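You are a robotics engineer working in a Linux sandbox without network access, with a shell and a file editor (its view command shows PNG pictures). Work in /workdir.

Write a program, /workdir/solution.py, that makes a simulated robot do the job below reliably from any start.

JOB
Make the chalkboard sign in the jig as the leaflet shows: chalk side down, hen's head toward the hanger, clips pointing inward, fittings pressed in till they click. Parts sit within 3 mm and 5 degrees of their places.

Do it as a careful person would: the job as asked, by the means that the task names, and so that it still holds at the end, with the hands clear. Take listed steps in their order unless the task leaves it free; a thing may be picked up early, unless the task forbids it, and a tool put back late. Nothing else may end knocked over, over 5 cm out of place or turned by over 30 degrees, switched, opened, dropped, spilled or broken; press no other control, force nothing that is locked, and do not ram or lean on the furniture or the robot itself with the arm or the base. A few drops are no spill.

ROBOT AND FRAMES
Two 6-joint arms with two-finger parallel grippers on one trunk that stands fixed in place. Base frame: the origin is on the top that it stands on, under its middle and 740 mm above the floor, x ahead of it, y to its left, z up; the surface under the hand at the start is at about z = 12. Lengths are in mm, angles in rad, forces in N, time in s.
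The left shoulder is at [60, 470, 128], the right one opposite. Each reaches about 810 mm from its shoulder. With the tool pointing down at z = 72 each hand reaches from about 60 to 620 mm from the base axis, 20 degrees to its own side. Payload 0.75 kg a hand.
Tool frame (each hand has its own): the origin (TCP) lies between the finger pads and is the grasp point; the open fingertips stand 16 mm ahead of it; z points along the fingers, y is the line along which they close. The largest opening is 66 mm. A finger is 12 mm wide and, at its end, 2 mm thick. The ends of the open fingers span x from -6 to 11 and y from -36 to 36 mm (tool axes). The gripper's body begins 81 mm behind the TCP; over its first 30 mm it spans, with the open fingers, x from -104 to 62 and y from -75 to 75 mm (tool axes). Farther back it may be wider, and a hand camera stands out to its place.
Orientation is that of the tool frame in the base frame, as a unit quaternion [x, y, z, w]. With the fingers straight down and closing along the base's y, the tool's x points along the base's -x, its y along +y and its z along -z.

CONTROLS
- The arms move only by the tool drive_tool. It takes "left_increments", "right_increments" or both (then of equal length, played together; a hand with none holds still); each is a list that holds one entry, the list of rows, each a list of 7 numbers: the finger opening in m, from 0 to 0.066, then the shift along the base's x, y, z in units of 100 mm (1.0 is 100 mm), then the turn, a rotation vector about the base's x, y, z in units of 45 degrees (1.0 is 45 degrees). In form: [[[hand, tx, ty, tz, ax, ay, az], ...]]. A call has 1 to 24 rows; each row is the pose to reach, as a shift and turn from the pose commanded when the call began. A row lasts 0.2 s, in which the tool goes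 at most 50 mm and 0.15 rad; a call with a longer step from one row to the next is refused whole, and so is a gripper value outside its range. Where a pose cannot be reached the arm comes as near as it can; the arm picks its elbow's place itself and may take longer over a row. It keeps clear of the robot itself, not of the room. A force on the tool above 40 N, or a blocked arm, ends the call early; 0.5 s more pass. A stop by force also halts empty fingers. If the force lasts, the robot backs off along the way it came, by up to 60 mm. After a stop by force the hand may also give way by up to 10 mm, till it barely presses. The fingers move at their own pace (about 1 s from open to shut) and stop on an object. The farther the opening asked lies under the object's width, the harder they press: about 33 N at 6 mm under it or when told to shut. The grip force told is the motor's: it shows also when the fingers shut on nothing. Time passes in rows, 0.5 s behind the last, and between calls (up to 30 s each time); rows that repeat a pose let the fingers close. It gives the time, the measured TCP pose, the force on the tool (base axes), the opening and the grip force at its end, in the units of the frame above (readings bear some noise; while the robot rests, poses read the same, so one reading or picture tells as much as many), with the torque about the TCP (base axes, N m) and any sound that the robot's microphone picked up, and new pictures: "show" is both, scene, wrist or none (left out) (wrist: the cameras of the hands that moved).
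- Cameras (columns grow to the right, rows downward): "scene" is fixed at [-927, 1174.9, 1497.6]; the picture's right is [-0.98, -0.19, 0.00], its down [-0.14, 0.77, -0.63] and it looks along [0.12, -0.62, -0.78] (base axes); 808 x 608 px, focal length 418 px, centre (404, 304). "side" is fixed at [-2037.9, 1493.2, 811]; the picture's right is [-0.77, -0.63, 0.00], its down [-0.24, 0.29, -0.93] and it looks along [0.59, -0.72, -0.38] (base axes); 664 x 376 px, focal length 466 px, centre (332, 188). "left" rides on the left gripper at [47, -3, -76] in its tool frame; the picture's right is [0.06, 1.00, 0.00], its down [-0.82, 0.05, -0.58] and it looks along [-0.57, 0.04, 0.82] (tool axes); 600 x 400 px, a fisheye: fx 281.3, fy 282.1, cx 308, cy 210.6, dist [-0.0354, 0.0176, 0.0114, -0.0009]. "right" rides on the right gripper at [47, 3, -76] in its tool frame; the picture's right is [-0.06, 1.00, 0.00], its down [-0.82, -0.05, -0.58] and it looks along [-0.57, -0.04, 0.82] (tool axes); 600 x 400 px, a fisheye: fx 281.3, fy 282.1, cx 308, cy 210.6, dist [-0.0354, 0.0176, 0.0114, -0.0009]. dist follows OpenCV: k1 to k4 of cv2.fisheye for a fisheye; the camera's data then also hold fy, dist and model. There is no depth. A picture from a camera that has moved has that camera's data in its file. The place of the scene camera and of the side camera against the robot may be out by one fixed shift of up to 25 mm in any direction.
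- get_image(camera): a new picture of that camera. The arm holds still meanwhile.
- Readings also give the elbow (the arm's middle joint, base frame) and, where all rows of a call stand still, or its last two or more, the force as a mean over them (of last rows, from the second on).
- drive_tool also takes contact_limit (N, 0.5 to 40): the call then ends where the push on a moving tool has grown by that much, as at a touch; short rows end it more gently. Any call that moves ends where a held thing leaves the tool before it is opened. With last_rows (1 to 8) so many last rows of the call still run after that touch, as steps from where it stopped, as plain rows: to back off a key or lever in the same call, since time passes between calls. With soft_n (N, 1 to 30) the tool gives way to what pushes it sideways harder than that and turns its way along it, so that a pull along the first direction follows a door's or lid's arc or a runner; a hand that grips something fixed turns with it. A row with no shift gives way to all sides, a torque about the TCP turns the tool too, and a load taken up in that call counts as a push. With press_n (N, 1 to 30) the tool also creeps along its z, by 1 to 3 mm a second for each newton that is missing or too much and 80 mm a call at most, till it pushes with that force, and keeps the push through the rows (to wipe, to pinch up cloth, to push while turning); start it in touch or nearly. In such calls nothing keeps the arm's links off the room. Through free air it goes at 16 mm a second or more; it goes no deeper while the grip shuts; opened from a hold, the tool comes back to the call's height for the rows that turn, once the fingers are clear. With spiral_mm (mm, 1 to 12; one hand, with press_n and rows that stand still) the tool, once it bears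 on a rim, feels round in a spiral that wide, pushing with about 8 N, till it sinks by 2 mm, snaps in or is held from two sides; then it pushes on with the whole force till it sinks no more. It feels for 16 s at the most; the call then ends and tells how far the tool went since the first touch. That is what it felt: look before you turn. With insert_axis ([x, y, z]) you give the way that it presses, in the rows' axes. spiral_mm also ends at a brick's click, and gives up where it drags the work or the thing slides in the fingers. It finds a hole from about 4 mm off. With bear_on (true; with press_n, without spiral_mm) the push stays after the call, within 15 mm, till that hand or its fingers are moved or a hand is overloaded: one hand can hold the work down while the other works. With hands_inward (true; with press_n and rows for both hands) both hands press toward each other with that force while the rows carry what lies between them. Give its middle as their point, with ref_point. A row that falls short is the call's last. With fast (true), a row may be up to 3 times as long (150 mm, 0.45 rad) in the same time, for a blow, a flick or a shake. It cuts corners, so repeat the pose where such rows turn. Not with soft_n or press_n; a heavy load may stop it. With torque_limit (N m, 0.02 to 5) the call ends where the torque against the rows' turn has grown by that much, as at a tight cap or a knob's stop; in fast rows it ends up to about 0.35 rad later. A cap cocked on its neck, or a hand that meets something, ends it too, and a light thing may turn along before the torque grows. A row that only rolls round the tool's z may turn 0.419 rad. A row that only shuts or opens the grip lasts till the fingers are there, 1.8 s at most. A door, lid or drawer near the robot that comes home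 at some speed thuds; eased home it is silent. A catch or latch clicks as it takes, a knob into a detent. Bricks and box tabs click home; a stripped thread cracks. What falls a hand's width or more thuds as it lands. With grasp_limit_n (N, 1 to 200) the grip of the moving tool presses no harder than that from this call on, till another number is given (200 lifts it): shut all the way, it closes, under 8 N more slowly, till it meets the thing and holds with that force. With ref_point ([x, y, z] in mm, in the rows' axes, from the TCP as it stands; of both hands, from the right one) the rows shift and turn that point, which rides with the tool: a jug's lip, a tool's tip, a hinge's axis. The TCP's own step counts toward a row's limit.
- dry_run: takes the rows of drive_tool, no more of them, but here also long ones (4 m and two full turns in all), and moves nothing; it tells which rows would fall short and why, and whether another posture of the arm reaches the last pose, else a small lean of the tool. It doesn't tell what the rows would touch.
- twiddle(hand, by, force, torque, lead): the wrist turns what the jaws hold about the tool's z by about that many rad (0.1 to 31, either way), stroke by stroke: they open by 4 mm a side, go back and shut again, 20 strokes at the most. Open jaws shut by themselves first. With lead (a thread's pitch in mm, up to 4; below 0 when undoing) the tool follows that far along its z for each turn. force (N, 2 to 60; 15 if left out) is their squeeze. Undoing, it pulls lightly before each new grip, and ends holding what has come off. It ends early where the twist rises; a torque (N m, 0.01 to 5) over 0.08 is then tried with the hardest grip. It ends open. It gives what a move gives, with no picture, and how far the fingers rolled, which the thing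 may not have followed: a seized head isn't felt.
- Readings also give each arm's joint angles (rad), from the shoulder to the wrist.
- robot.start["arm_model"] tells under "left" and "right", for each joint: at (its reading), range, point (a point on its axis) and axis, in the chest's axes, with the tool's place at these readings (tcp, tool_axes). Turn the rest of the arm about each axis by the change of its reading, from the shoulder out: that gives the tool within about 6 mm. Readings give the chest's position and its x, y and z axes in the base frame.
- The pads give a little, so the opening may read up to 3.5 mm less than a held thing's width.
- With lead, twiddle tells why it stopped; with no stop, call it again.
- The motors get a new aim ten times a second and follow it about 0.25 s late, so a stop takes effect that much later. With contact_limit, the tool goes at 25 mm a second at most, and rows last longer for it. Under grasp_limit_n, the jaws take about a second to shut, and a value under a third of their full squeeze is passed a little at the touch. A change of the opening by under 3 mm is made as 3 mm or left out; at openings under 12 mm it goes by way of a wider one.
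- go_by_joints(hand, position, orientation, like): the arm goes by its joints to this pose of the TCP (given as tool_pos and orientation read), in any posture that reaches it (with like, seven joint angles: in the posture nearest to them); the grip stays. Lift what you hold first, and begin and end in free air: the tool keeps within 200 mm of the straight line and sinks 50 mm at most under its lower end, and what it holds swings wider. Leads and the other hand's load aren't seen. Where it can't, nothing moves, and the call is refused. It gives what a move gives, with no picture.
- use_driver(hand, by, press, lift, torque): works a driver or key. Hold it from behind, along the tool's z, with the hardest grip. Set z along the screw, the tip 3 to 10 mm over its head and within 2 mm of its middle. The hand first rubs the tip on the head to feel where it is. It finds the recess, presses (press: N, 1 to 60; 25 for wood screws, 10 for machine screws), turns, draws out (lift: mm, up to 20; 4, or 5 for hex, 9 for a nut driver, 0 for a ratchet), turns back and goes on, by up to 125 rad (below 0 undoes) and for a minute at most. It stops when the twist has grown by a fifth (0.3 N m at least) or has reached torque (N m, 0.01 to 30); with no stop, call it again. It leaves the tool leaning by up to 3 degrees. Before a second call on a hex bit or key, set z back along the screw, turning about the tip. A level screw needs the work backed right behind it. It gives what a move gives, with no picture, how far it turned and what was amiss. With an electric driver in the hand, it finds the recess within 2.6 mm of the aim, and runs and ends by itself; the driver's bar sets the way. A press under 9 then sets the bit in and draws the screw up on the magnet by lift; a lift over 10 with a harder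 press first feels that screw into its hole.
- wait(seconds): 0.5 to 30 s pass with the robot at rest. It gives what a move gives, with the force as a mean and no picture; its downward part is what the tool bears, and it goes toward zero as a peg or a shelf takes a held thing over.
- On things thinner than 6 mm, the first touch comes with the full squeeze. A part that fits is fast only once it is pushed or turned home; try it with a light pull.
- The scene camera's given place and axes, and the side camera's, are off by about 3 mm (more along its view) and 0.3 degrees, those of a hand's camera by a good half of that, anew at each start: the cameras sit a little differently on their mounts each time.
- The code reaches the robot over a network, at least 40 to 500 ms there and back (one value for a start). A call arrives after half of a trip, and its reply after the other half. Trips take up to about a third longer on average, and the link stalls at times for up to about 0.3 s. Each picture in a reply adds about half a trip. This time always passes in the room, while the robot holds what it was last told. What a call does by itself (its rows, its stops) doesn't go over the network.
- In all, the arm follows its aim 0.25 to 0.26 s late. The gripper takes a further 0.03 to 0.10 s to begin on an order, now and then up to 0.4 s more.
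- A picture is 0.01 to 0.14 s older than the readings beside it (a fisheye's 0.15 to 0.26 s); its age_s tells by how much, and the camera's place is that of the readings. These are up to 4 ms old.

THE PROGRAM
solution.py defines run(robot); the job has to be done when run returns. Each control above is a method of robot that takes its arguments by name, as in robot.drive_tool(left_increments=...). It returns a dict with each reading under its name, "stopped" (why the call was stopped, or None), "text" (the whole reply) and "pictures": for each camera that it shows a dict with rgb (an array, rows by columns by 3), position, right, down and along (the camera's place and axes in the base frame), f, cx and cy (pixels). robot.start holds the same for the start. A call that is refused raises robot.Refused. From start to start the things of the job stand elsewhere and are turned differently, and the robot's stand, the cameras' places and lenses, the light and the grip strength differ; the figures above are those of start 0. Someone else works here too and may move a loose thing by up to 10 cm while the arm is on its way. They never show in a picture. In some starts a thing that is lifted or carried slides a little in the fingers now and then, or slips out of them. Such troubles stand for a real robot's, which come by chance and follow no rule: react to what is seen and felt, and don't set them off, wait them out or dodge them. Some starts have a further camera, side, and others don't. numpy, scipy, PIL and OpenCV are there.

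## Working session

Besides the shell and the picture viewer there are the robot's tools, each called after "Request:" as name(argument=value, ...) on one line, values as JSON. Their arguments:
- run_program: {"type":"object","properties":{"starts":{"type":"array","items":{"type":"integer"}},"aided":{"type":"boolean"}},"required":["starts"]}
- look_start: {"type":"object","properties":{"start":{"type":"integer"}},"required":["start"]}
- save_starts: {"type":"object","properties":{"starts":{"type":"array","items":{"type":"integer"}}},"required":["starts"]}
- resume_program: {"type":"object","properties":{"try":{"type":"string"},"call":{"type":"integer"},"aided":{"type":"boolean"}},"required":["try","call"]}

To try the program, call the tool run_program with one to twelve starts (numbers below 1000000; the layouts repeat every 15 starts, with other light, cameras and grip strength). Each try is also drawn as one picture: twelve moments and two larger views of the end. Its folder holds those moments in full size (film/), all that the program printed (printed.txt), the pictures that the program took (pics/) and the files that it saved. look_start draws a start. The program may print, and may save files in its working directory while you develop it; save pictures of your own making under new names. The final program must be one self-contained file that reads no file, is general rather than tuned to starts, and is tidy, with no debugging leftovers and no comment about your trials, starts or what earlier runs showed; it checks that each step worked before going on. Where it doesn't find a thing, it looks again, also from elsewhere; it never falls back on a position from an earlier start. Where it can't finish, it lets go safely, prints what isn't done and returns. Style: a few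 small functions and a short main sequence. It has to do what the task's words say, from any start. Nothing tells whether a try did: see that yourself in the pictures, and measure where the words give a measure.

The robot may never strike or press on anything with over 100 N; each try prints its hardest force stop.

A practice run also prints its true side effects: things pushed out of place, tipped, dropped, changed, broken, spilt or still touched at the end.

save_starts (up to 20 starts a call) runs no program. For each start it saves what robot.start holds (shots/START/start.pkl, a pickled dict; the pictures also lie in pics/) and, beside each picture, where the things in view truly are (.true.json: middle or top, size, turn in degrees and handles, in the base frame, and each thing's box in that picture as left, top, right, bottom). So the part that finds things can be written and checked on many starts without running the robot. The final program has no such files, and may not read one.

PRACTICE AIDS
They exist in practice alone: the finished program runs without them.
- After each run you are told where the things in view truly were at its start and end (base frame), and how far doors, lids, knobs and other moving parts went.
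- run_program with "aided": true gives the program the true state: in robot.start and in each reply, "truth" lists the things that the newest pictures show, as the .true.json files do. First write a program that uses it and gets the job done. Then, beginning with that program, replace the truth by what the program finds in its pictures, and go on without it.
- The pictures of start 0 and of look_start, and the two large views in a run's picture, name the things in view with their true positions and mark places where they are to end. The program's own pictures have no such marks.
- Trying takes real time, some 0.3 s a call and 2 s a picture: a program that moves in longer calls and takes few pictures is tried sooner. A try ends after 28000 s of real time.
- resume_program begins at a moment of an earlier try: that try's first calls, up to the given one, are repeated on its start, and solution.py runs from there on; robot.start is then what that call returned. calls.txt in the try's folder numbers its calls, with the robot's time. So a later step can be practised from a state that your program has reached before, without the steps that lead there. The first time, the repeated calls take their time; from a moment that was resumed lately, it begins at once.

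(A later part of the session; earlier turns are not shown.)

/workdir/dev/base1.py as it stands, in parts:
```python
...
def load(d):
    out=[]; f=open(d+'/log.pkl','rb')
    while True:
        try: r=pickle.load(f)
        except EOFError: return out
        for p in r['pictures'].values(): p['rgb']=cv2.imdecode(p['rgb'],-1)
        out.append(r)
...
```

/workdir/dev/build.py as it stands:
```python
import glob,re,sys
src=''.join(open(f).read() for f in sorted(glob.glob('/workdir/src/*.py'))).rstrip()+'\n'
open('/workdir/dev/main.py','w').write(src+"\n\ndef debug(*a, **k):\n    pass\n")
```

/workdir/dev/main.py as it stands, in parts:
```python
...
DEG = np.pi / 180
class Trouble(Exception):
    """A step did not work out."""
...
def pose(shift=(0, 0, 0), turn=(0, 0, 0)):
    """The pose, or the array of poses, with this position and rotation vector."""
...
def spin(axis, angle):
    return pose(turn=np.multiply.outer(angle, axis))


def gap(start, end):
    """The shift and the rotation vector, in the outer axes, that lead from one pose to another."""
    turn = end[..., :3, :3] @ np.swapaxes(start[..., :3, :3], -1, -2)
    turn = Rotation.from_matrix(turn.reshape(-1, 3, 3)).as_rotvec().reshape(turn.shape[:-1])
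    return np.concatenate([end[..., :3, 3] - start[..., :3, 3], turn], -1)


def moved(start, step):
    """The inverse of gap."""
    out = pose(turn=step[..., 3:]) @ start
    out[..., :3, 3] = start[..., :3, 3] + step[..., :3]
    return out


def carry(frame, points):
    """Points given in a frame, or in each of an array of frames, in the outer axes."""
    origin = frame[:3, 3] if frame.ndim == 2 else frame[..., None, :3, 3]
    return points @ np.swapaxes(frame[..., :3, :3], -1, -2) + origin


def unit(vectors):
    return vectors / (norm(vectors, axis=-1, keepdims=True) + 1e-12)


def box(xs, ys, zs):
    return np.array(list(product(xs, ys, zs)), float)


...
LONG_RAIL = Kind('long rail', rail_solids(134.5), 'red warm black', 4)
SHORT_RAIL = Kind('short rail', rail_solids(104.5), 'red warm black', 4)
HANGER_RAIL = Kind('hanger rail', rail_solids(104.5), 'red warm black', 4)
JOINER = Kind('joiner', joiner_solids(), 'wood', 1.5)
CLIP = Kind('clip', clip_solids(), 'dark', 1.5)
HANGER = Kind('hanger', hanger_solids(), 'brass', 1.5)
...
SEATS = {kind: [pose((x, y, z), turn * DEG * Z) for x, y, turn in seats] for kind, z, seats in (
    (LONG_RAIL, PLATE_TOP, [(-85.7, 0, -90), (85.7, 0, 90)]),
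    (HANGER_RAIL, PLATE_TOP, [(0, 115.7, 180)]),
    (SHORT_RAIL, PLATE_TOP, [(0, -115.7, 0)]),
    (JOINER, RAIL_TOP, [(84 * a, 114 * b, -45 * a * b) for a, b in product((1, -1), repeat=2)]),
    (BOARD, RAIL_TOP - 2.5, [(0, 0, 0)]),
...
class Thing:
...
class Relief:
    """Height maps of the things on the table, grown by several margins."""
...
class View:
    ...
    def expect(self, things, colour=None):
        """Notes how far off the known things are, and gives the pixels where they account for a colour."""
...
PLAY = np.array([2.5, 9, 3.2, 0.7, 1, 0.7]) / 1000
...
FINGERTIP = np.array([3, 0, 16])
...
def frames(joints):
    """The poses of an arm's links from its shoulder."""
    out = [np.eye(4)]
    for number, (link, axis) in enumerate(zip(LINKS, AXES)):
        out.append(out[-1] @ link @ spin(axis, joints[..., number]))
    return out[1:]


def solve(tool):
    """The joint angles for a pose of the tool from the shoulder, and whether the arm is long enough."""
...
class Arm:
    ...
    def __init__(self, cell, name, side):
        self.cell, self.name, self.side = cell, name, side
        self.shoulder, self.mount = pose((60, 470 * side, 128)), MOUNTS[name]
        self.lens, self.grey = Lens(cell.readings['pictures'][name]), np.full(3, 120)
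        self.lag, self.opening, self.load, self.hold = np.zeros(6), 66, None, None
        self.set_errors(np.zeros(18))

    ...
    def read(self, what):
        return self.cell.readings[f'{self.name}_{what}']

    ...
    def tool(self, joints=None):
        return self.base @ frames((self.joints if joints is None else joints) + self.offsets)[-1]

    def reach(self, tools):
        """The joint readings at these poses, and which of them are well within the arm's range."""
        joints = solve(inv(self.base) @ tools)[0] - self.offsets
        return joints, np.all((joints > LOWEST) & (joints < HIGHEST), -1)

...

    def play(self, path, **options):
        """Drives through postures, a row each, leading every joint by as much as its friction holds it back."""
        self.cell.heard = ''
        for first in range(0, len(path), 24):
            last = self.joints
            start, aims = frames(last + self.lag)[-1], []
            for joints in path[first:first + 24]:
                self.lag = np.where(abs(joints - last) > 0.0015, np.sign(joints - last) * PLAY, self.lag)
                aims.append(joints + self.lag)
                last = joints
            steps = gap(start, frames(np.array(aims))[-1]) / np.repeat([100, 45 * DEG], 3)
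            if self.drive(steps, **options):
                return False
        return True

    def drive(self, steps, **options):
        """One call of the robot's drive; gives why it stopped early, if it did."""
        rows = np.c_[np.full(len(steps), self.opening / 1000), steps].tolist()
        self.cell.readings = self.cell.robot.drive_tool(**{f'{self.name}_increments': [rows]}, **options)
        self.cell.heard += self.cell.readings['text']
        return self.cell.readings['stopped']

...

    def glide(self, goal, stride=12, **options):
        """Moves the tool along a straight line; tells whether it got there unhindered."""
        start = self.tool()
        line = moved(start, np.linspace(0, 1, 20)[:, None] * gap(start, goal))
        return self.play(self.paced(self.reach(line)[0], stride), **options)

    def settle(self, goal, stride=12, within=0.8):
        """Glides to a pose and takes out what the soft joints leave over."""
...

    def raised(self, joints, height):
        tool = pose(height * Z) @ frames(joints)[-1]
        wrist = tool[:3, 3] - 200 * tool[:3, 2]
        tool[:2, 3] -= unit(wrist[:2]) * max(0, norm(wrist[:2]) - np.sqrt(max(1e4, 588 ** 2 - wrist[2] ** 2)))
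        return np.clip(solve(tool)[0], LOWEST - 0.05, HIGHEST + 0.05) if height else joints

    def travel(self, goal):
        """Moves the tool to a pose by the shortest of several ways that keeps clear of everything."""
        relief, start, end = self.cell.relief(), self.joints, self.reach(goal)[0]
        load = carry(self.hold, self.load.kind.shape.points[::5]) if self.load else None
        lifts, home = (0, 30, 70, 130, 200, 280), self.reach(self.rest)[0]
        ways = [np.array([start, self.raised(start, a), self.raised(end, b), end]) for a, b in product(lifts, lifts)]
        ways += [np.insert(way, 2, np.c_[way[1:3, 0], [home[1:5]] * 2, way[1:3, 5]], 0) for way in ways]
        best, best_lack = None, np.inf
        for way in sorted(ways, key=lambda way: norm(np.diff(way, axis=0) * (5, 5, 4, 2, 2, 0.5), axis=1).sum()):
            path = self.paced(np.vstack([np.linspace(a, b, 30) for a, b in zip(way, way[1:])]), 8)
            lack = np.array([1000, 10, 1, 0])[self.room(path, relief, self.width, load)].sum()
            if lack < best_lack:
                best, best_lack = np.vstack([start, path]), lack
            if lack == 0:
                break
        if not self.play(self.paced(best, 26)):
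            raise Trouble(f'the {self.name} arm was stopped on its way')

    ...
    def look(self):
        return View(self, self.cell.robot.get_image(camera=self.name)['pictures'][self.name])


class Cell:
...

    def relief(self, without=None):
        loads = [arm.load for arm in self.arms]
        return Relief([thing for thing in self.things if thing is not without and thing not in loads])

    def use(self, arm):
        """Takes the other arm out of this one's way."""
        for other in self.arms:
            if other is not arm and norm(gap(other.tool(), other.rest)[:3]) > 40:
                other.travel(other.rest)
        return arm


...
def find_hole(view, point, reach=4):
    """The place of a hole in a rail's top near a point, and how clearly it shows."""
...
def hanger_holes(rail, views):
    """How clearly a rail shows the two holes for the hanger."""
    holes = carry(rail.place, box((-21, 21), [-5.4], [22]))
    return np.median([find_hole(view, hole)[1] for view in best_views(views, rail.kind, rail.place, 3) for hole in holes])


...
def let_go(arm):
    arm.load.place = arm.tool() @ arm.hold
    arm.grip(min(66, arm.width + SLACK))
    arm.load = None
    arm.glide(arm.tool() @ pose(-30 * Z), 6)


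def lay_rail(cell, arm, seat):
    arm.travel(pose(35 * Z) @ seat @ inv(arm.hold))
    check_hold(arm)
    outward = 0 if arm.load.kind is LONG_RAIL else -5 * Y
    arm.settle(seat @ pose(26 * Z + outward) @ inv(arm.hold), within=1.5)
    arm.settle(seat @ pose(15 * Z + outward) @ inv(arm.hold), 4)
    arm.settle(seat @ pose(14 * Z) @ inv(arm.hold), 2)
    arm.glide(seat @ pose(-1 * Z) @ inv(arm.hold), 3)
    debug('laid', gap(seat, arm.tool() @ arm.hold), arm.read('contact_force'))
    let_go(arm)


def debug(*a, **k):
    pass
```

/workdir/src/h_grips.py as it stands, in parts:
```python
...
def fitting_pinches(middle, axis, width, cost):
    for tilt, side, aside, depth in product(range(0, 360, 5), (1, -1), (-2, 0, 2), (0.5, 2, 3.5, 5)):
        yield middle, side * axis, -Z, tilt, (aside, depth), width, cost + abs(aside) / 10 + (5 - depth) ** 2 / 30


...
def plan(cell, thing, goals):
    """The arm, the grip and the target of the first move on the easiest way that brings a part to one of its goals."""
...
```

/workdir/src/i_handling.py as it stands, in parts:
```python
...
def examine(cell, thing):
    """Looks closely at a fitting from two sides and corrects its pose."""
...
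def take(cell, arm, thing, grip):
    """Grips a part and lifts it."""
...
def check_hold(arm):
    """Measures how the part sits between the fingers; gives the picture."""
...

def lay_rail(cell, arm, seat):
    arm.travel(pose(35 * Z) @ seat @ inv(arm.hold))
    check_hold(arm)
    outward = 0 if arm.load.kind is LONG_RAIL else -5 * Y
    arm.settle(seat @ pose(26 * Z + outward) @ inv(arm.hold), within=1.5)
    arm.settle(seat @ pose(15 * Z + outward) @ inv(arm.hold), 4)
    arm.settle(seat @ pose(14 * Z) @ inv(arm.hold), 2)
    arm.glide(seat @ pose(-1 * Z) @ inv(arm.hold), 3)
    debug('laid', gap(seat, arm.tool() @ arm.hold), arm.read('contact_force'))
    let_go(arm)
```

View /workdir/v/a.png

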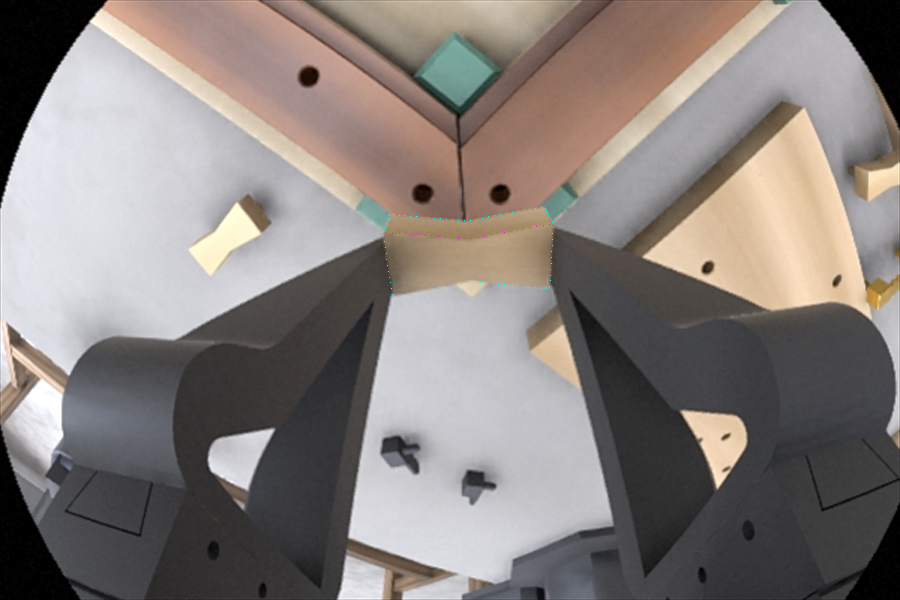

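```bash
cd /workdir && tail -1 runs/015_start1/calls.txt; cat > solution.py <<'E'
import sys; sys.path.insert(0,'/workdir/dev')
from harness import *
def run(robot):
    r=Rec(robot); D=r.debug; cell,ex=restore('/workdir/runs/015_start1/b.pkl',r,views=False)
    arm,seat=ex['arm'],ex['target']; a,b=[f[0] for f in ex['F']]; goal=pose((a+b)/2,Z*np.arctan2(*(b-a)[1::-1]))
    rep=lambda n:D(n,cell.readings['time'],gap(seat,arm.tool()@arm.hold)/np.repeat([1,DEG],3),arm.read('contact_force'),arm.width)
    arm.settle(pose(13*Z)@goal@inv(arm.hold),6,.5); rep('above')
    for f in 3,8,16,24:
        arm.drive(np.zeros((8,6)),press_n=f,insert_axis=[0,0,-1]); rep(f)
    let_go(arm); v=arm.look(); D('in',view=v,things=[Thing(JOINER,seat)])
E
```

```text
178 368.1 s get_image
```

Request:
resume_program(try="015_start1", call=178)

```text
start 1: the program ran to its end; ended at 387 s after 12 calls; force stops 0; side effects: none; picture: runs/016_start1/film.png
truly, at the start (base frame, mm): long rail middle [172.0, 251.0, 11.0], turned 88.0 degrees; short rail middle [257.0, 324.0, 11.0], turned -102.0 degrees; long rail middle [401.0, 362.0, 11.0], turned -92.0 degrees; hanger rail middle [481.0, 297.0, 11.0], turned 94.0 degrees; hen chalkboard middle [475.0, -285.0, 78.0], turned -90.0 degrees; bow tie joiner middle [429.0, -226.0, 11.0], turned -67.0 degrees; bow tie joiner middle [433.0, -449.0, 11.0], turned 129.0 degrees; bow tie joiner middle [184.0, -20.0, 11.0], turned -64.0 degrees; bow tie joiner middle [599.0, -338.0, 11.0], turned -136.0 degrees; retaining clip middle [276.0, -463.0, 7.0], turned -176.0 degrees; retaining clip middle [108.0, -235.0, 7.0], turned 66.0 degrees; retaining clip middle [631.0, -239.0, 7.0], turned -141.0 degrees; retaining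 clip middle [109.0, -174.0, 7.0], turned 100.0 degrees; picture hanger middle [420.0, -304.0, 13.0], turned -16.0 degrees; orange pumpkin slat middle [305.0, -513.0, 78.0], turned 0.0 degrees; cream pumpkin slat middle [305.0, -554.0, 78.0], turned 0.0 degrees
truly, at the end (base frame, mm): long rail middle [264.0, 31.0, 23.0], turned -90.0 degrees; short rail middle [349.0, -87.0, 23.0], turned 0.0 degrees; long rail middle [437.0, 31.0, 23.0], turned 90.0 degrees; hanger rail middle [350.0, 146.0, 23.0], turned 180.0 degrees; hen chalkboard middle [475.0, -285.0, 78.0], turned -90.0 degrees; bow tie joiner middle [429.0, -226.0, 11.0], turned -67.0 degrees; bow tie joiner middle [280.0, -71.0, 43.0], turned 128.0 degrees; bow tie joiner middle [184.0, -20.0, 11.0], turned -64.0 degrees; bow tie joiner middle [599.0, -338.0, 11.0], turned -136.0 degrees; retaining clip middle [276.0, -463.0, 7.0], turned -176.0 degrees; retaining clip middle [108.0, -235.0, 7.0], turned 66.0 degrees; retaining clip middle [631.0, -239.0, 7.0], turned -141.0 degrees; retaining clip middle [109.0, -174.0, 7.0], turned 100.0 degrees; picture hanger middle [420.0, -304.0, 13.0], turned -16.0 degrees; leaflet middle [634.0, 30.0, 133.0], turned -90.0 degrees; gift crate middle [210.0, 765.0, 23.0], turned -90.0 degrees
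```

```bash
cd /workdir && cut -c1-350 runs/016_start1/dbg.txt
```

```text
[5 5s/1] settle 4 [0.75 0.27 0.42] [-0.12  0.45 -0.06]
[5 5s/1] above 374.20 [-1.2   1.15 12.61  0.14 -0.45 -4.05] (-4.20 -8.80 -1.40) 37.00
[6 7s/1] 3 376.50 [ 0.7   4.92  7.75  0.94 -0.85 -4.32] (1.00 2.90 10.90) 37.00
[7 9s/1] 8 378.70 [ 0.83  5.13  7.76  0.98 -0.96 -4.31] (1.80 3.60 10.60) 37.00
[8 11s/1] 16 381.00 [ 2.93  7.12  6.72  1.78 -1.37 -4.32] (0.60 0.20 16.40) 37.00
[9 14s/1] 24 383.30 [ 7.88 11.83  2.14  3.31 -2.33 -4.7 ] (3.90 3.70 21.70) 37.00
[12 18s/1] in
```

```bash
cd /workdir && cat > /tmp/p.py <<'E'
import sys; sys.path.insert(0,'/workdir/dev')
from harness import *
o=np.load('runs/011_start1/o.npy'); L=logs(('011_start1',999))[-len(o):]; S=pose((60,470,128)); tau=[]
for r in L:
    q=solve(inv(S)@told(r,'left'))[0]; J=gap(frames(q)[-1],frames(q+1e-4*np.eye(6))[-1])/1e-4
    tau.append(J@np.r_[np.array(r['left_contact_force'])/1000,r['left_moment']])
tau=np.array(tau); e=(o[:,:6]-o[:,6:])/1000
for j in range(6):
    c=np.corrcoef(e[:,j],tau[:,j])[0,1]; print(j,np.polyfit(e[:,j],tau[:,j],1),tau[:,j].std()/e[:,j].std(),c,np.percentile(tau[:,j],[5,95]))
print(tau[:34].T)
E
python3 /tmp/p.py
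```

```text
0 [-31.22  -0.13] 92.33184967458962 -0.33814702714696243 [-0.38  0.39]
1 [-73.62   1.42] 100.93278270550066 -0.7293635743543052 [-1.24  1.88]
2 [-200.61   -2.75] 289.9280120818152 -0.6919158206010357 [-2.76  2.15]
3 [-16.54   0.04] 41.06570333180344 -0.40277269979618957 [-0.22  0.18]
4 [-93.88   0.43] 306.15836579017684 -0.30664454484272763 [-2.04  1.2 ]
5 [-3.25 -0.01] 8.012257891088517 -0.4050563310768692 [-0.05  0.06]
[[ 0.33 -0.09  0.14 -0.24  0.04 -0.21  0.34 -0.06 -0.55 -0.31  0.28 -0.13  0.33  0.28  0.39  0.21  0.13 -0.1   0.05 -0.17 -0.06  0.16  0.05 -0.13  0.46 -0.16 -0.34 -0.09  0.08 -0.1   0.06  0.38  0.03 -0.  ]
 [-0.83 -1.57 -1.2  -1.25 -1.38 -0.9  -0.69 -0.89 -1.13 -1.24 -0.29 -0.03  0.38 -0.16  0.83  1.41  0.95  1.77  1.24  1.69  2.11  1.87  2.2   0.22  0.71  0.15 -0.22 -0.41 -0.77 -0.44  0.01 -1.25 -0.41 -0.27]
 [-1.13 -1.53 -1.45 -1.29 -1.5  -0.58 -0.11 -0.31 -0.76 -0.62  0.72  0.13  1.65 -1.83  1.23  1.49 -0.71  1.64  0.68  0.85  0.82  0.43  0.4  -3.07 -0.64 -2.11 -1.53 -1.97 -1.79 -0.43  0.91 -1.07  0.92  0.87]
 [ 0.03 -0.11  0.02 -0.18 -0.04 -0.08  0.05 -0.04 -0.25 -0.16  0.05  0.04  0.21  0.13  0.26  0.11  0.16  0.06  0.17 -0.02  0.08  0.15  0.11 -0.1   0.17 -0.09 -0.24 -0.13 -0.02 -0.15 -0.02  0.09 -0.   -0.01]
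 [-0.63 -0.53 -0.27 -0.32 -0.29 -0.19  0.08  0.08 -0.15  0.03  0.57  0.31  0.96 -1.06  0.4   0.47 -0.84  0.39 -0.04 -0.04 -0.53 -0.7  -0.92 -2.18 -0.99 -1.81 -1.21 -1.32 -0.95 -0.3   0.48 -0.25  0.67  0.61]
 [-0.03 -0.03 -0.03 -0.06 -0.01 -0.02 -0.03 -0.04 -0.03 -0.01  0.01  0.04  0.03  0.01  0.01  0.02  0.03  0.06  0.09  0.01  0.05  0.03  0.03 -0.05  0.03 -0.03 -0.03 -0.05 -0.01 -0.01 -0.01 -0.02  0.02  0.01]]
```

```bash
cd /workdir && cat > solution.py <<'E'
import sys; sys.path.insert(0,'/workdir/dev')
from harness import *
def run(robot):
    r=Rec(robot); D=r.debug; cell,_=restore('/workdir/runs/008_start1/e.pkl',r,views=False); arm=cell.use(cell.arms[0]); arm.opening=0; out=[]
    K=np.array([43,120,106,15,37,10.4])
    for p,tl in(((350,30,12),(0,0,0)),((120,90,0),(0,0,1)),((350,60,12),(-.6,0,1.5))):
        T=pose(p,tl)@DOWN@pose(-FINGERTIP); arm.travel(pose(25*Z)@T); arm.settle(pose((1+3*abs(tl[0]))*Z)@T,4); q0=arm.joints; c=q0.copy(); T0=arm.tool()
        J=gap(frames(q0)[-1]@pose(FINGERTIP),frames(q0+1e-4*np.eye(6))[-1]@pose(FINGERTIP))[:,:3]/1e-1; rows=[]
        for F in[(0,0,-5),(0,0,-10),(0,0,-15),(0,0,-20),(4,0,-20),(-4,0,-20),(0,4,-20),(0,-4,-20),(0,0,-10),(0,0,0)]:
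            n=q0+J@F/K; path=np.linspace(c,n,5)[[1,2,3,4,4,4,4,4]]
            arm.drive(gap(frames(c)[-1],frames(path)[-1])/np.repeat([100,45*DEG],3)); c=n
            q=arm.joints; Jq=gap(frames(q)[-1],frames(q+1e-4*np.eye(6))[-1])/1e-4
            rows.append(np.r_[c-q,-Jq@np.r_[np.array(arm.read('contact_force'))/1000,arm.read('moment')]])
            D(F,arm.read('contact_force'),gap(T0,arm.tool())/np.repeat([1,DEG],3))
        rows=np.array(rows); D('K',[np.polyfit(rows[:,j],rows[:,6+j],1)[0] for j in range(6)],[np.corrcoef(rows[:,j],rows[:,6+j])[0,1] for j in range(6)])
        arm.glide(pose(30*Z)@T)
E
```

```text
(no output)
```

Request:
resume_program(try="008_start1", call=75)

```text
start 1: the program ran to its end; ended at 253 s after 50 calls; force stops 3, the hardest at 46 N; side effects: none; picture: runs/017_start1/film.png
truly, at the start (base frame, mm): long rail middle [172.0, 251.0, 11.0], turned 88.0 degrees; short rail middle [257.0, 324.0, 11.0], turned -102.0 degrees; long rail middle [401.0, 362.0, 11.0], turned -92.0 degrees; hanger rail middle [481.0, 297.0, 11.0], turned 94.0 degrees; hen chalkboard middle [475.0, -285.0, 78.0], turned -90.0 degrees; bow tie joiner middle [429.0, -226.0, 11.0], turned -67.0 degrees; bow tie joiner middle [433.0, -449.0, 11.0], turned 129.0 degrees; bow tie joiner middle [184.0, -20.0, 11.0], turned -64.0 degrees; bow tie joiner middle [599.0, -338.0, 11.0], turned -136.0 degrees; retaining clip middle [276.0, -463.0, 7.0], turned -176.0 degrees; retaining clip middle [108.0, -235.0, 7.0], turned 66.0 degrees; retaining clip middle [631.0, -239.0, 7.0], turned -141.0 degrees; retaining clip middle [109.0, -174.0, 7.0], turned 100.0 degrees; picture hanger middle [420.0, -304.0, 13.0], turned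 -16.0 degrees; orange pumpkin slat middle [305.0, -513.0, 78.0], turned 0.0 degrees; cream pumpkin slat middle [305.0, -554.0, 78.0], turned 0.0 degrees
truly, at the end (base frame, mm): long rail middle [172.0, 251.0, 11.0], turned 88.0 degrees; short rail middle [257.0, 324.0, 11.0], turned -102.0 degrees; long rail middle [401.0, 362.0, 11.0], turned -92.0 degrees; hanger rail middle [481.0, 297.0, 11.0], turned 94.0 degrees; hen chalkboard middle [475.0, -285.0, 78.0], turned -90.0 degrees; bow tie joiner middle [429.0, -226.0, 11.0], turned -67.0 degrees; bow tie joiner middle [433.0, -449.0, 11.0], turned 129.0 degrees; bow tie joiner middle [184.0, -20.0, 11.0], turned -64.0 degrees; bow tie joiner middle [599.0, -338.0, 11.0], turned -136.0 degrees; retaining clip middle [276.0, -463.0, 7.0], turned -176.0 degrees; retaining clip middle [108.0, -235.0, 7.0], turned 66.0 degrees; retaining clip middle [631.0, -239.0, 7.0], turned -141.0 degrees; retaining clip middle [109.0, -174.0, 7.0], turned 100.0 degrees; picture hanger middle [420.0, -304.0, 13.0], turned -16.0 degrees; orange pumpkin slat middle [305.0, -513.0, 78.0], turned 0.0 degrees; cream pumpkin slat middle [305.0, -554.0, 78.0], turned 0.0 degrees
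```

```bash
cd /workdir && cut -d']' -f2- runs/017_start1/dbg.txt | cut -c1-250
```

```text
 settle 3 [-0.24 -0.09  0.56] [-0.24 -0.01 -0.5 ]
 (0 0 -5) (2.20 -3.70 16.90) [ 0.1   0.2  -1.29  0.11  0.01 -0.11]
 (0 0 -10) (0.90 -0.50 24.70) [ 0.01  0.11 -1.37  0.34  0.02 -0.11]
 NOTE stops so far: 1, the hardest at 40 N | stopped in row 5 (left hand): the force on the tool passed its limit at 40 N (the readings are from after the stop); the commanded pose is now the measured one
 (0 0 -15) (0.70 -1.60 0.70) [ 0.6   0.51 -1.09  0.12 -0.11  0.  ]
 NOTE stops so far: 1, the hardest at 40 N
 (0 0 -20) (0.20 0.20 8.50) [ 0.5   0.5  -1.21  0.01 -0.23  0.  ]
 NOTE stops so far: 1, the hardest at 40 N
 (4 0 -20) (-3.30 -7.20 14.10) [ 0.36  0.53 -1.09  0.51 -0.9  -0.56]
 NOTE stops so far: 1, the hardest at 40 N
 (-4 0 -20) (11.60 -5.60 10.40) [-2.25  1.36 -1.38 -0.16  0.79  0.8 ]
 NOTE stops so far: 1, the hardest at 40 N
 (0 4 -20) (5.60 -16.90 12.80) [-2.68  3.7  -1.12  0.92 -0.07 -0.56]
 NOTE stops so far: 1, the hardest at 40 N
 (0 -4 -20) (-3.20 12.50 11.90) [-2.43  2.07 -1.26  0.08  0.58  0.57]
 NOTE stops so far: 1, the hardest at 40 N
 (0 0 -10) (-3.30 4.50 -2.90) [ 1.15 -5.08  7.48 -1.   -0.63 -0.11]
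 NOTE stops so far: 1, the hardest at 40 N
 (0 0 0) (7.00 -9.70 -2.20) [  9.4  -15.93  31.03  -3.88  -2.51  -0.1 ]
 K (76.17 19.39 -20.86 51.42 122.69 -6.98) (1.00 0.13 -0.08 0.99 0.74 -0.36)
 NOTE stops so far: 1, the hardest at 40 N
 NOTE stops so far: 1, the hardest at 40 N
 NOTE stops so far: 1, the hardest at 40 N
 NOTE stops so far: 1, the hardest at 40 N
 NOTE stops so far: 1, the hardest at 40 N
 NOTE stops so far: 1, the hardest at 40 N
 settle 3 [-0.49  0.1   0.79] [ 0.02  0.1  -0.31]
 NOTE stops so far: 1, the hardest at 40 N
 (0 0 -5) (-2.60 6.30 12.10) [-0.09  0.   -1.28  0.26  0.02  0.  ]
 NOTE stops so far: 1, the hardest at 40 N
 (0 0 -10) (-0.60 0.20 22.00) [-0.13 -0.   -1.28  0.23  0.29 -0.1 ]
 NOTE stops so far: 1, the hardest at 40 N
 (0 0 -15) (-0.50 -5.30 36.60) [-0.31 -0.   -1.38  0.19  0.12 -0.1 ]
 NOTE stops so far: 2, the hardest at 46 N | stopped in row 5 (left hand): the force on the tool passed its limit at 46 N (the readings are from after the stop); the commanded pose is now the measured one
 (0 0 -20) (0.00 1.50 0.20) [-0.01 -0.   -1.28  0.19  0.13 -0.1 ]
 NOTE stops so far: 2, the hardest at 46 N
 (4 0 -20) (-0.10 0.70 -0.30) [18.17  2.93 -0.86  0.31 -1.12  0.53]
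 NOTE stops so far: 2, the hardest at 46 N
 (-4 0 -20) (0.70 -3.80 -0.20) [-17.66  -2.13  -1.     0.09   1.8   -0.28]
 NOTE stops so far: 2, the hardest at 46 N
 (0 4 -20) (-5.30 -6.90 3.90) [-11.22   2.52  -1.08   1.17   0.71  -1.19]
 NOTE stops so far: 2, the hardest at 46 N
 (0 -4 -20) (-0.60 5.40 -0.20) [-0.1  -7.81  1.23 -1.62  0.23  0.05]
 NOTE stops so far: 2, the hardest at 46 N
 (0 0 -10) (-0.30 -2.40 -4.40) [ -0.07 -10.8    6.8   -1.97   0.14   0.15]
 NOTE stops so far: 2, the hardest at 46 N
 (0 0 0) (0.60 -2.30 -4.90) [  2.42 -23.7   23.5   -4.85  -0.44   0.11]
 K (70.45 -58.88 -61.29 27.51 147.73 -5.59) (0.95 -0.21 -0.22 0.57 0.60 -0.57)
 NOTE stops so far: 2, the hardest at 46 N
 NOTE stops so far: 2, the hardest at 46 N
 NOTE stops so far: 2, the hardest at 46 N
 NOTE stops so far: 2, the hardest at 46 N
 NOTE stops so far: 2, the hardest at 46 N
 NOTE stops so far: 2, the hardest at 46 N
 NOTE stops so far: 2, the hardest at 46 N
 settle 4 [0.09 0.68 0.51] [-0.35 -0.24 -0.01]
 NOTE stops so far: 2, the hardest at 46 N
 (0 0 -5) (3.30 -5.60 3.70) [-0.77 -0.04 -0.43 -0.27  0.27  0.05]
 NOTE stops so far: 2, the hardest at 46 N
 (0 0 -10) (6.60 -13.10 13.60) [-1.79  0.45 -0.72 -0.13  0.44  0.05]
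 NOTE stops so far: 2, the hardest at 46 N
 (0 0 -15) (10.60 -17.40 20.20) [-2.29  0.66 -0.9   0.09  0.41 -0.16]
 NOTE stops so far: 3, the hardest at 46 N | stopped in row 8 (left hand): the force on the tool passed its limit at 44 N (the readings are from after the stop); the commanded pose is now the measured one
 (0 0 -20) (-0.90 2.50 3.50) [-1.42  1.1  -0.28  0.15  0.19  0.07]
 NOTE stops so far: 3, the hardest at 46 N
 (4 0 -20) (-3.40 4.30 0.30) [11.78  9.46  0.8   0.09 -0.17  1.4 ]
 NOTE stops so far: 3, the hardest at 46 N
 (-4 0 -20) (5.50 -4.30 0.30) [-6.28 -2.45 -0.41 -0.11  0.43 -0.37]
 NOTE stops so far: 3, the hardest at 46 N
 (0 4 -20) (1.70 -10.80 3.90) [-6.04  0.4  -0.03  0.55  0.28 -0.29]
 NOTE stops so far: 3, the hardest at 46 N
 (0 -4 -20) (-2.70 5.30 2.20) [ -7.99 -11.53   6.04  -1.71  -0.41  -1.17]
 NOTE stops so far: 3, the hardest at 46 N
 (0 0 -10) (-0.70 0.80 -1.50) [  8.2  -18.52  20.44  -3.67  -2.36  -0.86]
 NOTE stops so far: 3, the hardest at 46 N
 (0 0 0) (1.20 -2.50 -4.70) [ 18.84 -37.81  48.7   -8.55  -5.12  -1.18]
 K (47.99 -0.59 -127.13 -10.79 -71.99 8.41) (0.85 -0.00 -0.50 -0.46 -0.50 0.71)
 NOTE stops so far: 3, the hardest at 46 N
```

```bash
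cd /workdir && python3 - <<'E'
p='/workdir/src/e_arm.py'; s=open(p).read()
s=s.replace("DOWN = ","STIFFNESS = np.array([75, 280, 245, 45, 120, 25]) * 1000\nDOWN = ")
s=s.replace("self.lag, self.opening, self.load, self.hold = np.zeros(6), 66, None, None","self.lag, self.strain, self.opening, self.load, self.hold = np.zeros(6), 0, 66, None, None")
a=s.index("    def play"); b=s.index("    def drive")
s=s[:a]+'''    def play(self, path, strains=None):
        """Drives through postures, a row each, leading every joint by as much as its friction holds it back."""
        for first in range(0, len(path), 24):
            last = self.joints
            start, aims = frames(last + self.lag + self.strain)[-1], []
            for joints in path[first:first + 24]:
                self.lag = np.where(abs(joints - last) > 0.0015, np.sign(joints - last) * PLAY, self.lag)
                aims.append(joints + self.lag)
                last = joints
            aims = np.array(aims) + (0 if strains is None else strains)
            stopped = self.drive(gap(start, frames(aims)[-1]) / np.repeat([100, 45 * DEG], 3))
            self.strain = 0 if strains is None or stopped else aims[-1] - self.lag - self.joints
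            if stopped:
                return False
        return True

'''+s[b:]
s=s.replace("def glide(self, goal, stride=12, **options)","def glide(self, goal, stride=12)").replace("stride), **options)","stride))")
s=s.replace("    def raised",'''    def push(self, goal, force):
        """Moves toward a pose against what is in the way, with the soft joints set to bear straight down by a force."""
        start, end = self.joints, self.reach(goal)[0]
        tips = carry(frames(end + np.vstack([np.zeros(6), 1e-4 * np.eye(6)]))[-1], FINGERTIP[None])[:, 0, 2]
        strain = -force * (tips[1:] - tips[0]) / 1e-4 / STIFFNESS
        shares = np.minimum(np.arange(1, 8) / 5, 1)[:, None]
        return self.play(start + shares * (end - start), self.strain + shares * (strain - self.strain))

    def relax(self):
        self.push(self.tool(), 0)

    def raised''')
open(p,'w').write(s)
p='/workdir/dev/harness.py'; s=open(p).read()
s=s.replace("PLAIN=('left_'","PLAIN=('stops so far','left_'").replace("for a in cell.arms: a.lens=LENS","for a in cell.arms: a.lens=LENS; a.__dict__.setdefault('strain',0)")
open(p,'w').write(s)
s=open('solution.py').read(); a=s.index("    for f in 3"); b=s.index("    let_go")
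s=s[:a]+'''    for z,f in (5,1),(2,3),(0,8),(0,16),(0,26):
        arm.push(pose(z*Z)@goal@inv(arm.hold),f); rep(f)
    arm.relax(); rep('relaxed')
'''+s[b:]
open('solution.py','w').write(s)
E
python3 dev/build.py
```

```text
Traceback (most recent call last):
  File "<stdin>", line 39, in <module>
ValueError: substring not found
```

Request:
resume_program(try="015_start1", call=178)

```text
start 1: the program crashed; ended at 445 s after 33 calls; force stops 3, the hardest at 69 N; side effects: sg long a is still touched; picture: runs/018_start1/film.png
truly, at the start (base frame, mm): long rail middle [172.0, 251.0, 11.0], turned 88.0 degrees; short rail middle [257.0, 324.0, 11.0], turned -102.0 degrees; long rail middle [401.0, 362.0, 11.0], turned -92.0 degrees; hanger rail middle [481.0, 297.0, 11.0], turned 94.0 degrees; hen chalkboard middle [475.0, -285.0, 78.0], turned -90.0 degrees; bow tie joiner middle [429.0, -226.0, 11.0], turned -67.0 degrees; bow tie joiner middle [433.0, -449.0, 11.0], turned 129.0 degrees; bow tie joiner middle [184.0, -20.0, 11.0], turned -64.0 degrees; bow tie joiner middle [599.0, -338.0, 11.0], turned -136.0 degrees; retaining clip middle [276.0, -463.0, 7.0], turned -176.0 degrees; retaining clip middle [108.0, -235.0, 7.0], turned 66.0 degrees; retaining clip middle [631.0, -239.0, 7.0], turned -141.0 degrees; retaining clip middle [109.0, -174.0, 7.0], turned 100.0 degrees; picture hanger middle [420.0, -304.0, 13.0], turned -16.0 degrees; orange pumpkin slat middle [305.0, -513.0, 78.0], turned 0.0 degrees; cream pumpkin slat middle [305.0, -554.0, 78.0], turned 0.0 degrees
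truly, at the end (base frame, mm): long rail middle [265.0, 28.0, 23.0], turned -90.0 degrees; short rail middle [353.0, -87.0, 23.0], turned 0.0 degrees; long rail middle [437.0, 31.0, 23.0], turned 90.0 degrees; hanger rail middle [351.0, 146.0, 23.0], turned 180.0 degrees; hen chalkboard middle [475.0, -285.0, 78.0], turned -90.0 degrees; bow tie joiner middle [429.0, -226.0, 11.0], turned -67.0 degrees; bow tie joiner middle [225.0, -146.0, 9.0], turned -164.0 degrees; bow tie joiner middle [184.0, -20.0, 11.0], turned -64.0 degrees; bow tie joiner middle [599.0, -338.0, 11.0], turned -136.0 degrees; retaining clip middle [276.0, -463.0, 7.0], turned -176.0 degrees; retaining clip middle [108.0, -235.0, 7.0], turned 66.0 degrees; retaining clip middle [631.0, -239.0, 7.0], turned -141.0 degrees; retaining clip middle [109.0, -174.0, 7.0], turned 100.0 degrees; picture hanger middle [420.0, -304.0, 13.0], turned -16.0 degrees; orange pumpkin slat middle [305.0, -513.0, 78.0], turned 0.0 degrees; cream pumpkin slat middle [305.0, -554.0, 78.0], turned 0.0 degrees
Traceback (most recent call last):
  File "solution.py", line 7, in run
    T=pose(p,tl)@DOWN@pose(-FINGERTIP); arm.travel(pose(25*Z)@T); arm.settle(pose((1+3*abs(tl[0]))*Z)@T,4); q0=arm.joints; c=q0.copy(); T0=arm.tool()
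                                        ~~~~~~~~~~^^^^^^^^^^^^^^
  File "/workdir/dev/main.py", line 581, in travel
    raise Trouble(f'the {self.name} arm was stopped on its way')
main.Trouble: the left arm was stopped on its way
```

```bash
cd /workdir && cut -c1-350 runs/018_start1/dbg.txt
```

```text
[6 15s/1] settle 2 [-0.23  0.52 -0.21] [ 0.12 -0.12  0.08]
[7 16s/1] (0 0 -5) (-4.50 5.20 11.30) [ 0.29 -0.2  -2.   -0.01  0.12 -0.  ]
[8 19s/1] (0 0 -10) (-0.20 -1.00 25.90) [ 0.3  -0.3  -2.2  -0.01  0.12 -0.  ]
[9 21s/1] NOTE stopped in row 6 (left hand): the force on the tool passed its limit at 41 N (the readings are from after the stop); the commanded pose is now the measured one
[9 21s/1] (0 0 -15) (0.70 -1.30 1.20) [-0.09 -0.9  -1.83 -0.22 -0.13 -0.  ]
[10 23s/1] (0 0 -20) (4.40 -7.90 9.50) [-0.08 -0.8  -1.93 -0.22 -0.24  0.  ]
[11 25s/1] (4 0 -20) (-2.30 -8.80 14.90) [-0.33 -0.58 -1.84  0.05 -0.93 -0.56]
[12 27s/1] (-4 0 -20) (13.40 -8.50 11.10) [-1.55 -0.14 -1.92 -0.61  0.78  0.78]
[13 29s/1] (0 4 -20) (-0.40 -8.10 10.00) [-2.29  3.7  -2.02  0.92 -0.07 -0.45]
[14 30s/1] (0 -4 -20) (-4.40 14.70 10.70) [-2.13  1.06 -1.9  -0.26  0.56  0.67]
[15 32s/1] (0 0 -10) (1.30 -0.70 -1.20) [ 0.57 -6.58  7.95 -1.22 -0.76 -0.11]
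[16 34s/1] (0 0 0) (5.90 -10.90 -2.10) [  8.53 -18.44  30.98  -4.35  -2.52   0.02]
[16 34s/1] K (75.03 30.40 42.61 54.00 141.14 -9.65) (0.98 0.21 0.19 0.99 0.77 -0.38)
[21 43s/1] settle 2 [-0.5  -0.    0.54] [ 0.47  0.25 -0.31]
[22 44s/1] (0 0 -5) (0.60 3.50 11.80) [-0.32  0.2  -1.59  0.13  0.23 -0.  ]
[23 46s/1] (0 0 -10) (0.40 0.90 21.30) [-0.32  0.2  -1.59  0.13  0.23 -0.  ]
[24 48s/1] (0 0 -15) (1.70 -5.30 35.30) [-0.5   0.1  -1.58  0.19  0.12 -0.  ]
[25 49s/1] NOTE stopped in row 4 (left hand): the force on the tool passed its limit at 43 N (the readings are from after the stop); the commanded pose is now the measured one
[25 49s/1] (0 0 -20) (-0.40 1.40 1.30) [-0.17  0.2  -1.48  0.22 -0.14  0.  ]
[26 51s/1] (4 0 -20) (-1.00 0.30 0.30) [17.94  3.13 -0.96  0.36 -1.65  0.45]
[27 53s/1] (-4 0 -20) (1.10 -4.70 3.50) [-17.25  -2.83  -1.42  -0.1    1.68  -0.29]
[28 55s/1] (0 4 -20) (-3.80 -5.90 2.90) [-10.99   3.53  -1.38   1.26   0.34  -1.34]
[29 58s/1] (0 -4 -20) (-0.60 6.30 1.70) [-0.25 -7.91  2.32 -1.69 -0.1   0.31]
[30 59s/1] (0 0 -10) (0.40 -1.10 -5.30) [  0.68 -10.39   6.63  -1.63  -0.21   0.31]
[31 61s/1] (0 0 0) (-0.50 -1.70 -5.30) [  3.36 -23.19  22.9   -4.87  -0.86   0.12]
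[31 61s/1] K (53.87 -48.68 -80.35 36.38 155.85 2.49) (0.95 -0.19 -0.31 0.58 0.63 0.16)
[33 65s/1] NOTE stopped in row 9 (left hand): the force on the tool passed its limit at 69 N (the readings are from after the stop); the commanded pose is now the measured one
```

```bash
cd /workdir && cat > solution.py <<'E'
import sys; sys.path.insert(0,'/workdir/dev')
from harness import *
def run(robot):
    r=Rec(robot); D=r.debug; cell,ex=restore('/workdir/runs/015_start1/b.pkl',r,views=False)
    arm,seat=ex['arm'],ex['target']; a,b=[f[0] for f in ex['F']]; goal=pose((a+b)/2,Z*np.arctan2(*(b-a)[1::-1]))
    rep=lambda n:D(n,cell.readings['time'],gap(seat,arm.tool()@arm.hold)/np.repeat([1,DEG],3),arm.read('contact_force'),arm.width)
    arm.settle(pose(13*Z)@goal@inv(arm.hold),6,.5); rep('above')
    for z,f in (5,1),(2,3),(0,8),(0,16),(0,26):
        arm.push(pose(z*Z)@goal@inv(arm.hold),f); rep(f)
    arm.relax(); rep('relaxed')
    let_go(arm); v=arm.look(); D('in',view=v,things=[Thing(JOINER,seat)]); dump('a',cell)
E
grep -c "def push" dev/main.py
```

```text
1
```

Request:
resume_program(try="015_start1", call=178)

```text
start 1: the program ran to its end; ended at 390 s after 13 calls; force stops 0; side effects: none; picture: runs/019_start1/film.png
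truly, at the start (base frame, mm): long rail middle [172.0, 251.0, 11.0], turned 88.0 degrees; short rail middle [257.0, 324.0, 11.0], turned -102.0 degrees; long rail middle [401.0, 362.0, 11.0], turned -92.0 degrees; hanger rail middle [481.0, 297.0, 11.0], turned 94.0 degrees; hen chalkboard middle [475.0, -285.0, 78.0], turned -90.0 degrees; bow tie joiner middle [429.0, -226.0, 11.0], turned -67.0 degrees; bow tie joiner middle [433.0, -449.0, 11.0], turned 129.0 degrees; bow tie joiner middle [184.0, -20.0, 11.0], turned -64.0 degrees; bow tie joiner middle [599.0, -338.0, 11.0], turned -136.0 degrees; retaining clip middle [276.0, -463.0, 7.0], turned -176.0 degrees; retaining clip middle [108.0, -235.0, 7.0], turned 66.0 degrees; retaining clip middle [631.0, -239.0, 7.0], turned -141.0 degrees; retaining clip middle [109.0, -174.0, 7.0], turned 100.0 degrees; picture hanger middle [420.0, -304.0, 13.0], turned -16.0 degrees; orange pumpkin slat middle [305.0, -513.0, 78.0], turned 0.0 degrees; cream pumpkin slat middle [305.0, -554.0, 78.0], turned 0.0 degrees
truly, at the end (base frame, mm): long rail middle [264.0, 30.0, 23.0], turned -90.0 degrees; short rail middle [349.0, -87.0, 23.0], turned 0.0 degrees; long rail middle [437.0, 31.0, 23.0], turned 90.0 degrees; hanger rail middle [350.0, 146.0, 23.0], turned 180.0 degrees; hen chalkboard middle [475.0, -285.0, 78.0], turned -90.0 degrees; bow tie joiner middle [429.0, -226.0, 11.0], turned -67.0 degrees; bow tie joiner middle [266.0, -84.0, 35.0], turned 86.0 degrees; bow tie joiner middle [184.0, -20.0, 11.0], turned -64.0 degrees; bow tie joiner middle [599.0, -338.0, 11.0], turned -136.0 degrees; retaining clip middle [276.0, -463.0, 7.0], turned -176.0 degrees; retaining clip middle [108.0, -235.0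, 7.0], turned 66.0 degrees; retaining clip middle [631.0, -239.0, 7.0], turned -141.0 degrees; retaining clip middle [109.0, -174.0, 7.0], turned 100.0 degrees; picture hanger middle [420.0, -304.0, 13.0], turned -16.0 degrees; leaflet middle [634.0, 30.0, 133.0], turned -90.0 degrees; gift crate middle [210.0, 765.0, 23.0], turned -90.0 degrees
```

```bash
cd /workdir && cut -c1-350 runs/019_start1/dbg.txt
```

```text
[4 6s/1] settle 3 [0.54 0.17 0.52] [-0.08  0.35  0.05]
[4 6s/1] above 373.10 [-1.03  1.23 12.49  0.09 -0.35 -4.15] (4.60 7.80 -2.70) 37.00
[5 8s/1] 1 375.20 [-1.67 -0.02  7.08 -0.   -0.15 -4.06] (-0.40 -0.10 3.80) 37.00
[6 11s/1] 3 377.20 [-1.82 -0.45  3.02  0.25 -0.17 -4.18] (0.40 1.00 3.80) 37.00
[7 13s/1] 8 379.40 [-1.46 -0.57 -0.43 -0.05 -0.05 -4.08] (0.30 -0.40 5.60) 37.00
[8 16s/1] 16 381.40 [-0.92 -0.55 -1.22 -0.   -0.16 -4.08] (-1.10 -3.10 12.90) 37.00
[9 19s/1] NOTE heard: snap
[9 19s/1] 26 383.50 [-0.41 -0.36 -2.31 -0.   -0.16 -4.08] (1.30 2.30 20.70) 37.00
[10 22s/1] relaxed 385.60 [-0.54 -0.37 -2.43 -0.05 -0.05 -4.08] (3.80 4.90 2.50) 37.00
[13 28s/1] in
```

```bash
cd /workdir && python3 - <<'E'
p='/workdir/src/e_arm.py'; s=open(p).read()
s=s.replace("""        loads = [arm.load for arm in self.arms]
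        return Relief([thing for thing in self.things if thing is not without and thing not in loads])
""","""        return Relief(self.others(without))
""").replace("    def relief(self","""    def others(self, thing):
        return [other for other in self.things if other is not thing]

    def relief(self""").replace("self.cell.relief(), self.joints","self.cell.relief(self.load), self.joints").replace("if other is not arm and norm","if other is not arm and not other.load and norm")
open(p,'w').write(s)
p='/workdir/src/h_grips.py'; s=open(p).read()
s=s.replace("(5 - depth) ** 2 / 30","(5 - depth) ** 2 / 12"); open(p,'w').write(s)
p='/workdir/src/i_handling.py'; s=open(p).read()
s=s[:s.index("def lay_rail")]+'''def carry_to(arm, place):
    """The tool's pose that puts the held part at a place."""
    return place @ inv(arm.hold)


def set_down(arm, place):
    arm.settle(carry_to(arm, pose(4 * Z) @ place), 6, 1.5)
    arm.push(carry_to(arm, place), 2)
    arm.relax()
    let_go(arm)


def fetch(cell, thing, goals):
    """Brings a part over one of its goals, setting it down and gripping it anew on the way if need be."""
    for _ in range(5):
        if thing.kind in FITTINGS:
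            examine(cell, thing)
        arm, grip, target, last = plan(cell, thing, goals)
        take(cell, arm, thing, grip)
        arm.travel(carry_to(arm, pose(35 * Z) @ target))
        view = check_hold(arm)
        if last:
            return arm, target, view
        set_down(arm, target)
    raise Trouble(f'no fit grip on the {thing.kind.name}')


def lay_rail(cell, arm, seat, _):
    outward = 0 if arm.load.kind is LONG_RAIL else -5 * Y
    for offset, stride, slack in (26 * Z + outward, 12, 1.5), (15 * Z + outward, 4, 1), (14 * Z, 2, 0.8), (4 * Z, 3, 0.6):
        arm.settle(carry_to(arm, seat @ pose(offset)), stride, slack)
    arm.push(carry_to(arm, seat), 8)
    debug('laid', gap(seat, arm.tool() @ arm.hold), arm.read('contact_force'))
    arm.relax()
    let_go(arm)


FITTINGS = {JOINER: box((-12, 12), [0], [0]), CLIP: np.zeros((1, 3)), HANGER: box((-21, 21), [0], [0])}


def over_holes(kind, seat, view):
    """The pose of a fitting that suits its holes as a picture shows them."""
    pins = carry(seat, FITTINGS[kind])
    holes, contrasts = map(np.array, zip(*(find_hole(view, pin) for pin in pins)))
    debug('holes', *(holes - pins), contrasts)
    seen = contrasts > 0.35
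    if not seen.any():
        return seat
    turn = np.cross(unit(pins[-1] - pins[0]), unit(holes[-1] - holes[0])) * seen.all()
    return moved(seat, np.r_[(holes - pins)[seen].mean(0), 0.7 * turn])


def plug(cell, arm, seat, view):
    """Feeds a fitting's pins into their holes and presses it home."""
    rep = lambda n: debug(n, gap(seat, arm.tool() @ arm.hold) / np.repeat([1, DEG], 3), arm.read('contact_force'), arm.width)
    aim = over_holes(arm.load.kind, seat, view)
    arm.settle(carry_to(arm, pose(13 * Z) @ aim), 6, 0.5)
    rep('above')
    for height, force in (7, 1), (3, 2):
        arm.push(carry_to(arm, pose(height * Z) @ aim), force)
        rep(force)
    cell.heard = ''
    aim[:3, :3] = seat[:3, :3]
    for force in 8, 18, 27, 33:
        arm.push(carry_to(arm, aim), force)
        rep(force)
        if 'heard' in cell.heard:
            break
    arm.relax()
    let_go(arm)


'''
open(p,'w').write(s)
E
python3 dev/build.py; cat > solution.py <<'E'
import sys; sys.path.insert(0,'/workdir/dev')
from harness import *
def run(robot):
    r=Rec(robot); D=r.debug; cell,_=restore('/workdir/runs/008_start1/e.pkl',r)
    S=[t for t in cell.things if t.kind is SHORT_RAIL]
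    for v in cell.views: v.expect(cell.things)
    h=[hanger_holes(t,cell.views) for t in S]; D(h); S[np.argmax(h)].kind=HANGER_RAIL
    for kind in LONG_RAIL,HANGER_RAIL,SHORT_RAIL,JOINER:
        seats=[cell.jig@x for x in SEATS[kind]]
        for t in [t for t in cell.things if t.kind is kind]:
            arm,target,v=fetch(cell,t,seats+[x@spin(Z,np.pi) for x in seats if kind is JOINER]); (plug if kind is JOINER else lay_rail)(cell,arm,target,v)
            t.place=target; seats=[x for x in seats if norm(gap(x,target)[:3])>1]; dump('n%d'%r.n,cell)
E
```

```text
(no output)
```

Request:
resume_program(try="008_start1", call=75)

```text
start 1: the program ran to its end; ended at 612 s after 254 calls; force stops 0; side effects: none; picture: runs/020_start1/film.png
truly, at the start (base frame, mm): long rail middle [172.0, 251.0, 11.0], turned 88.0 degrees; short rail middle [257.0, 324.0, 11.0], turned -102.0 degrees; long rail middle [401.0, 362.0, 11.0], turned -92.0 degrees; hanger rail middle [481.0, 297.0, 11.0], turned 94.0 degrees; hen chalkboard middle [475.0, -285.0, 78.0], turned -90.0 degrees; bow tie joiner middle [429.0, -226.0, 11.0], turned -67.0 degrees; bow tie joiner middle [433.0, -449.0, 11.0], turned 129.0 degrees; bow tie joiner middle [184.0, -20.0, 11.0], turned -64.0 degrees; bow tie joiner middle [599.0, -338.0, 11.0], turned -136.0 degrees; retaining clip middle [276.0, -463.0, 7.0], turned -176.0 degrees; retaining clip middle [108.0, -235.0, 7.0], turned 66.0 degrees; retaining clip middle [631.0, -239.0, 7.0], turned -141.0 degrees; retaining clip middle [109.0, -174.0, 7.0], turned 100.0 degrees; picture hanger middle [420.0, -304.0, 13.0], turned -16.0 degrees; orange pumpkin slat middle [305.0, -513.0, 78.0], turned 0.0 degrees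; cream pumpkin slat middle [305.0, -554.0, 78.0], turned 0.0 degrees
truly, at the end (base frame, mm): long rail middle [264.0, 30.0, 23.0], turned -90.0 degrees; short rail middle [349.0, -87.0, 23.0], turned 0.0 degrees; long rail middle [436.0, 31.0, 23.0], turned 90.0 degrees; hanger rail middle [350.0, 146.0, 23.0], turned -180.0 degrees; hen chalkboard middle [475.0, -285.0, 78.0], turned -90.0 degrees; bow tie joiner middle [266.0, 143.0, 35.0], turned 0.0 degrees; bow tie joiner middle [274.0, -75.0, 43.0], turned -48.0 degrees; bow tie joiner middle [434.0, 145.0, 35.0], turned -89.0 degrees; bow tie joiner middle [445.0, -93.0, 42.0], turned -126.0 degrees; retaining clip middle [276.0, -463.0, 7.0], turned -176.0 degrees; retaining clip middle [108.0, -235.0, 7.0], turned 66.0 degrees; retaining clip middle [631.0, -239.0, 7.0], turned -141.0 degrees; retaining clip middle [109.0, -174.0, 7.0], turned 100.0 degrees; picture hanger middle [420.0, -304.0, 13.0], turned -16.0 degrees; gift crate middle [210.0, 765.0, 23.0], turned -90.0 degrees; leaflet middle [634.0, 30.0, 133.0], turned -90.0 degrees
```

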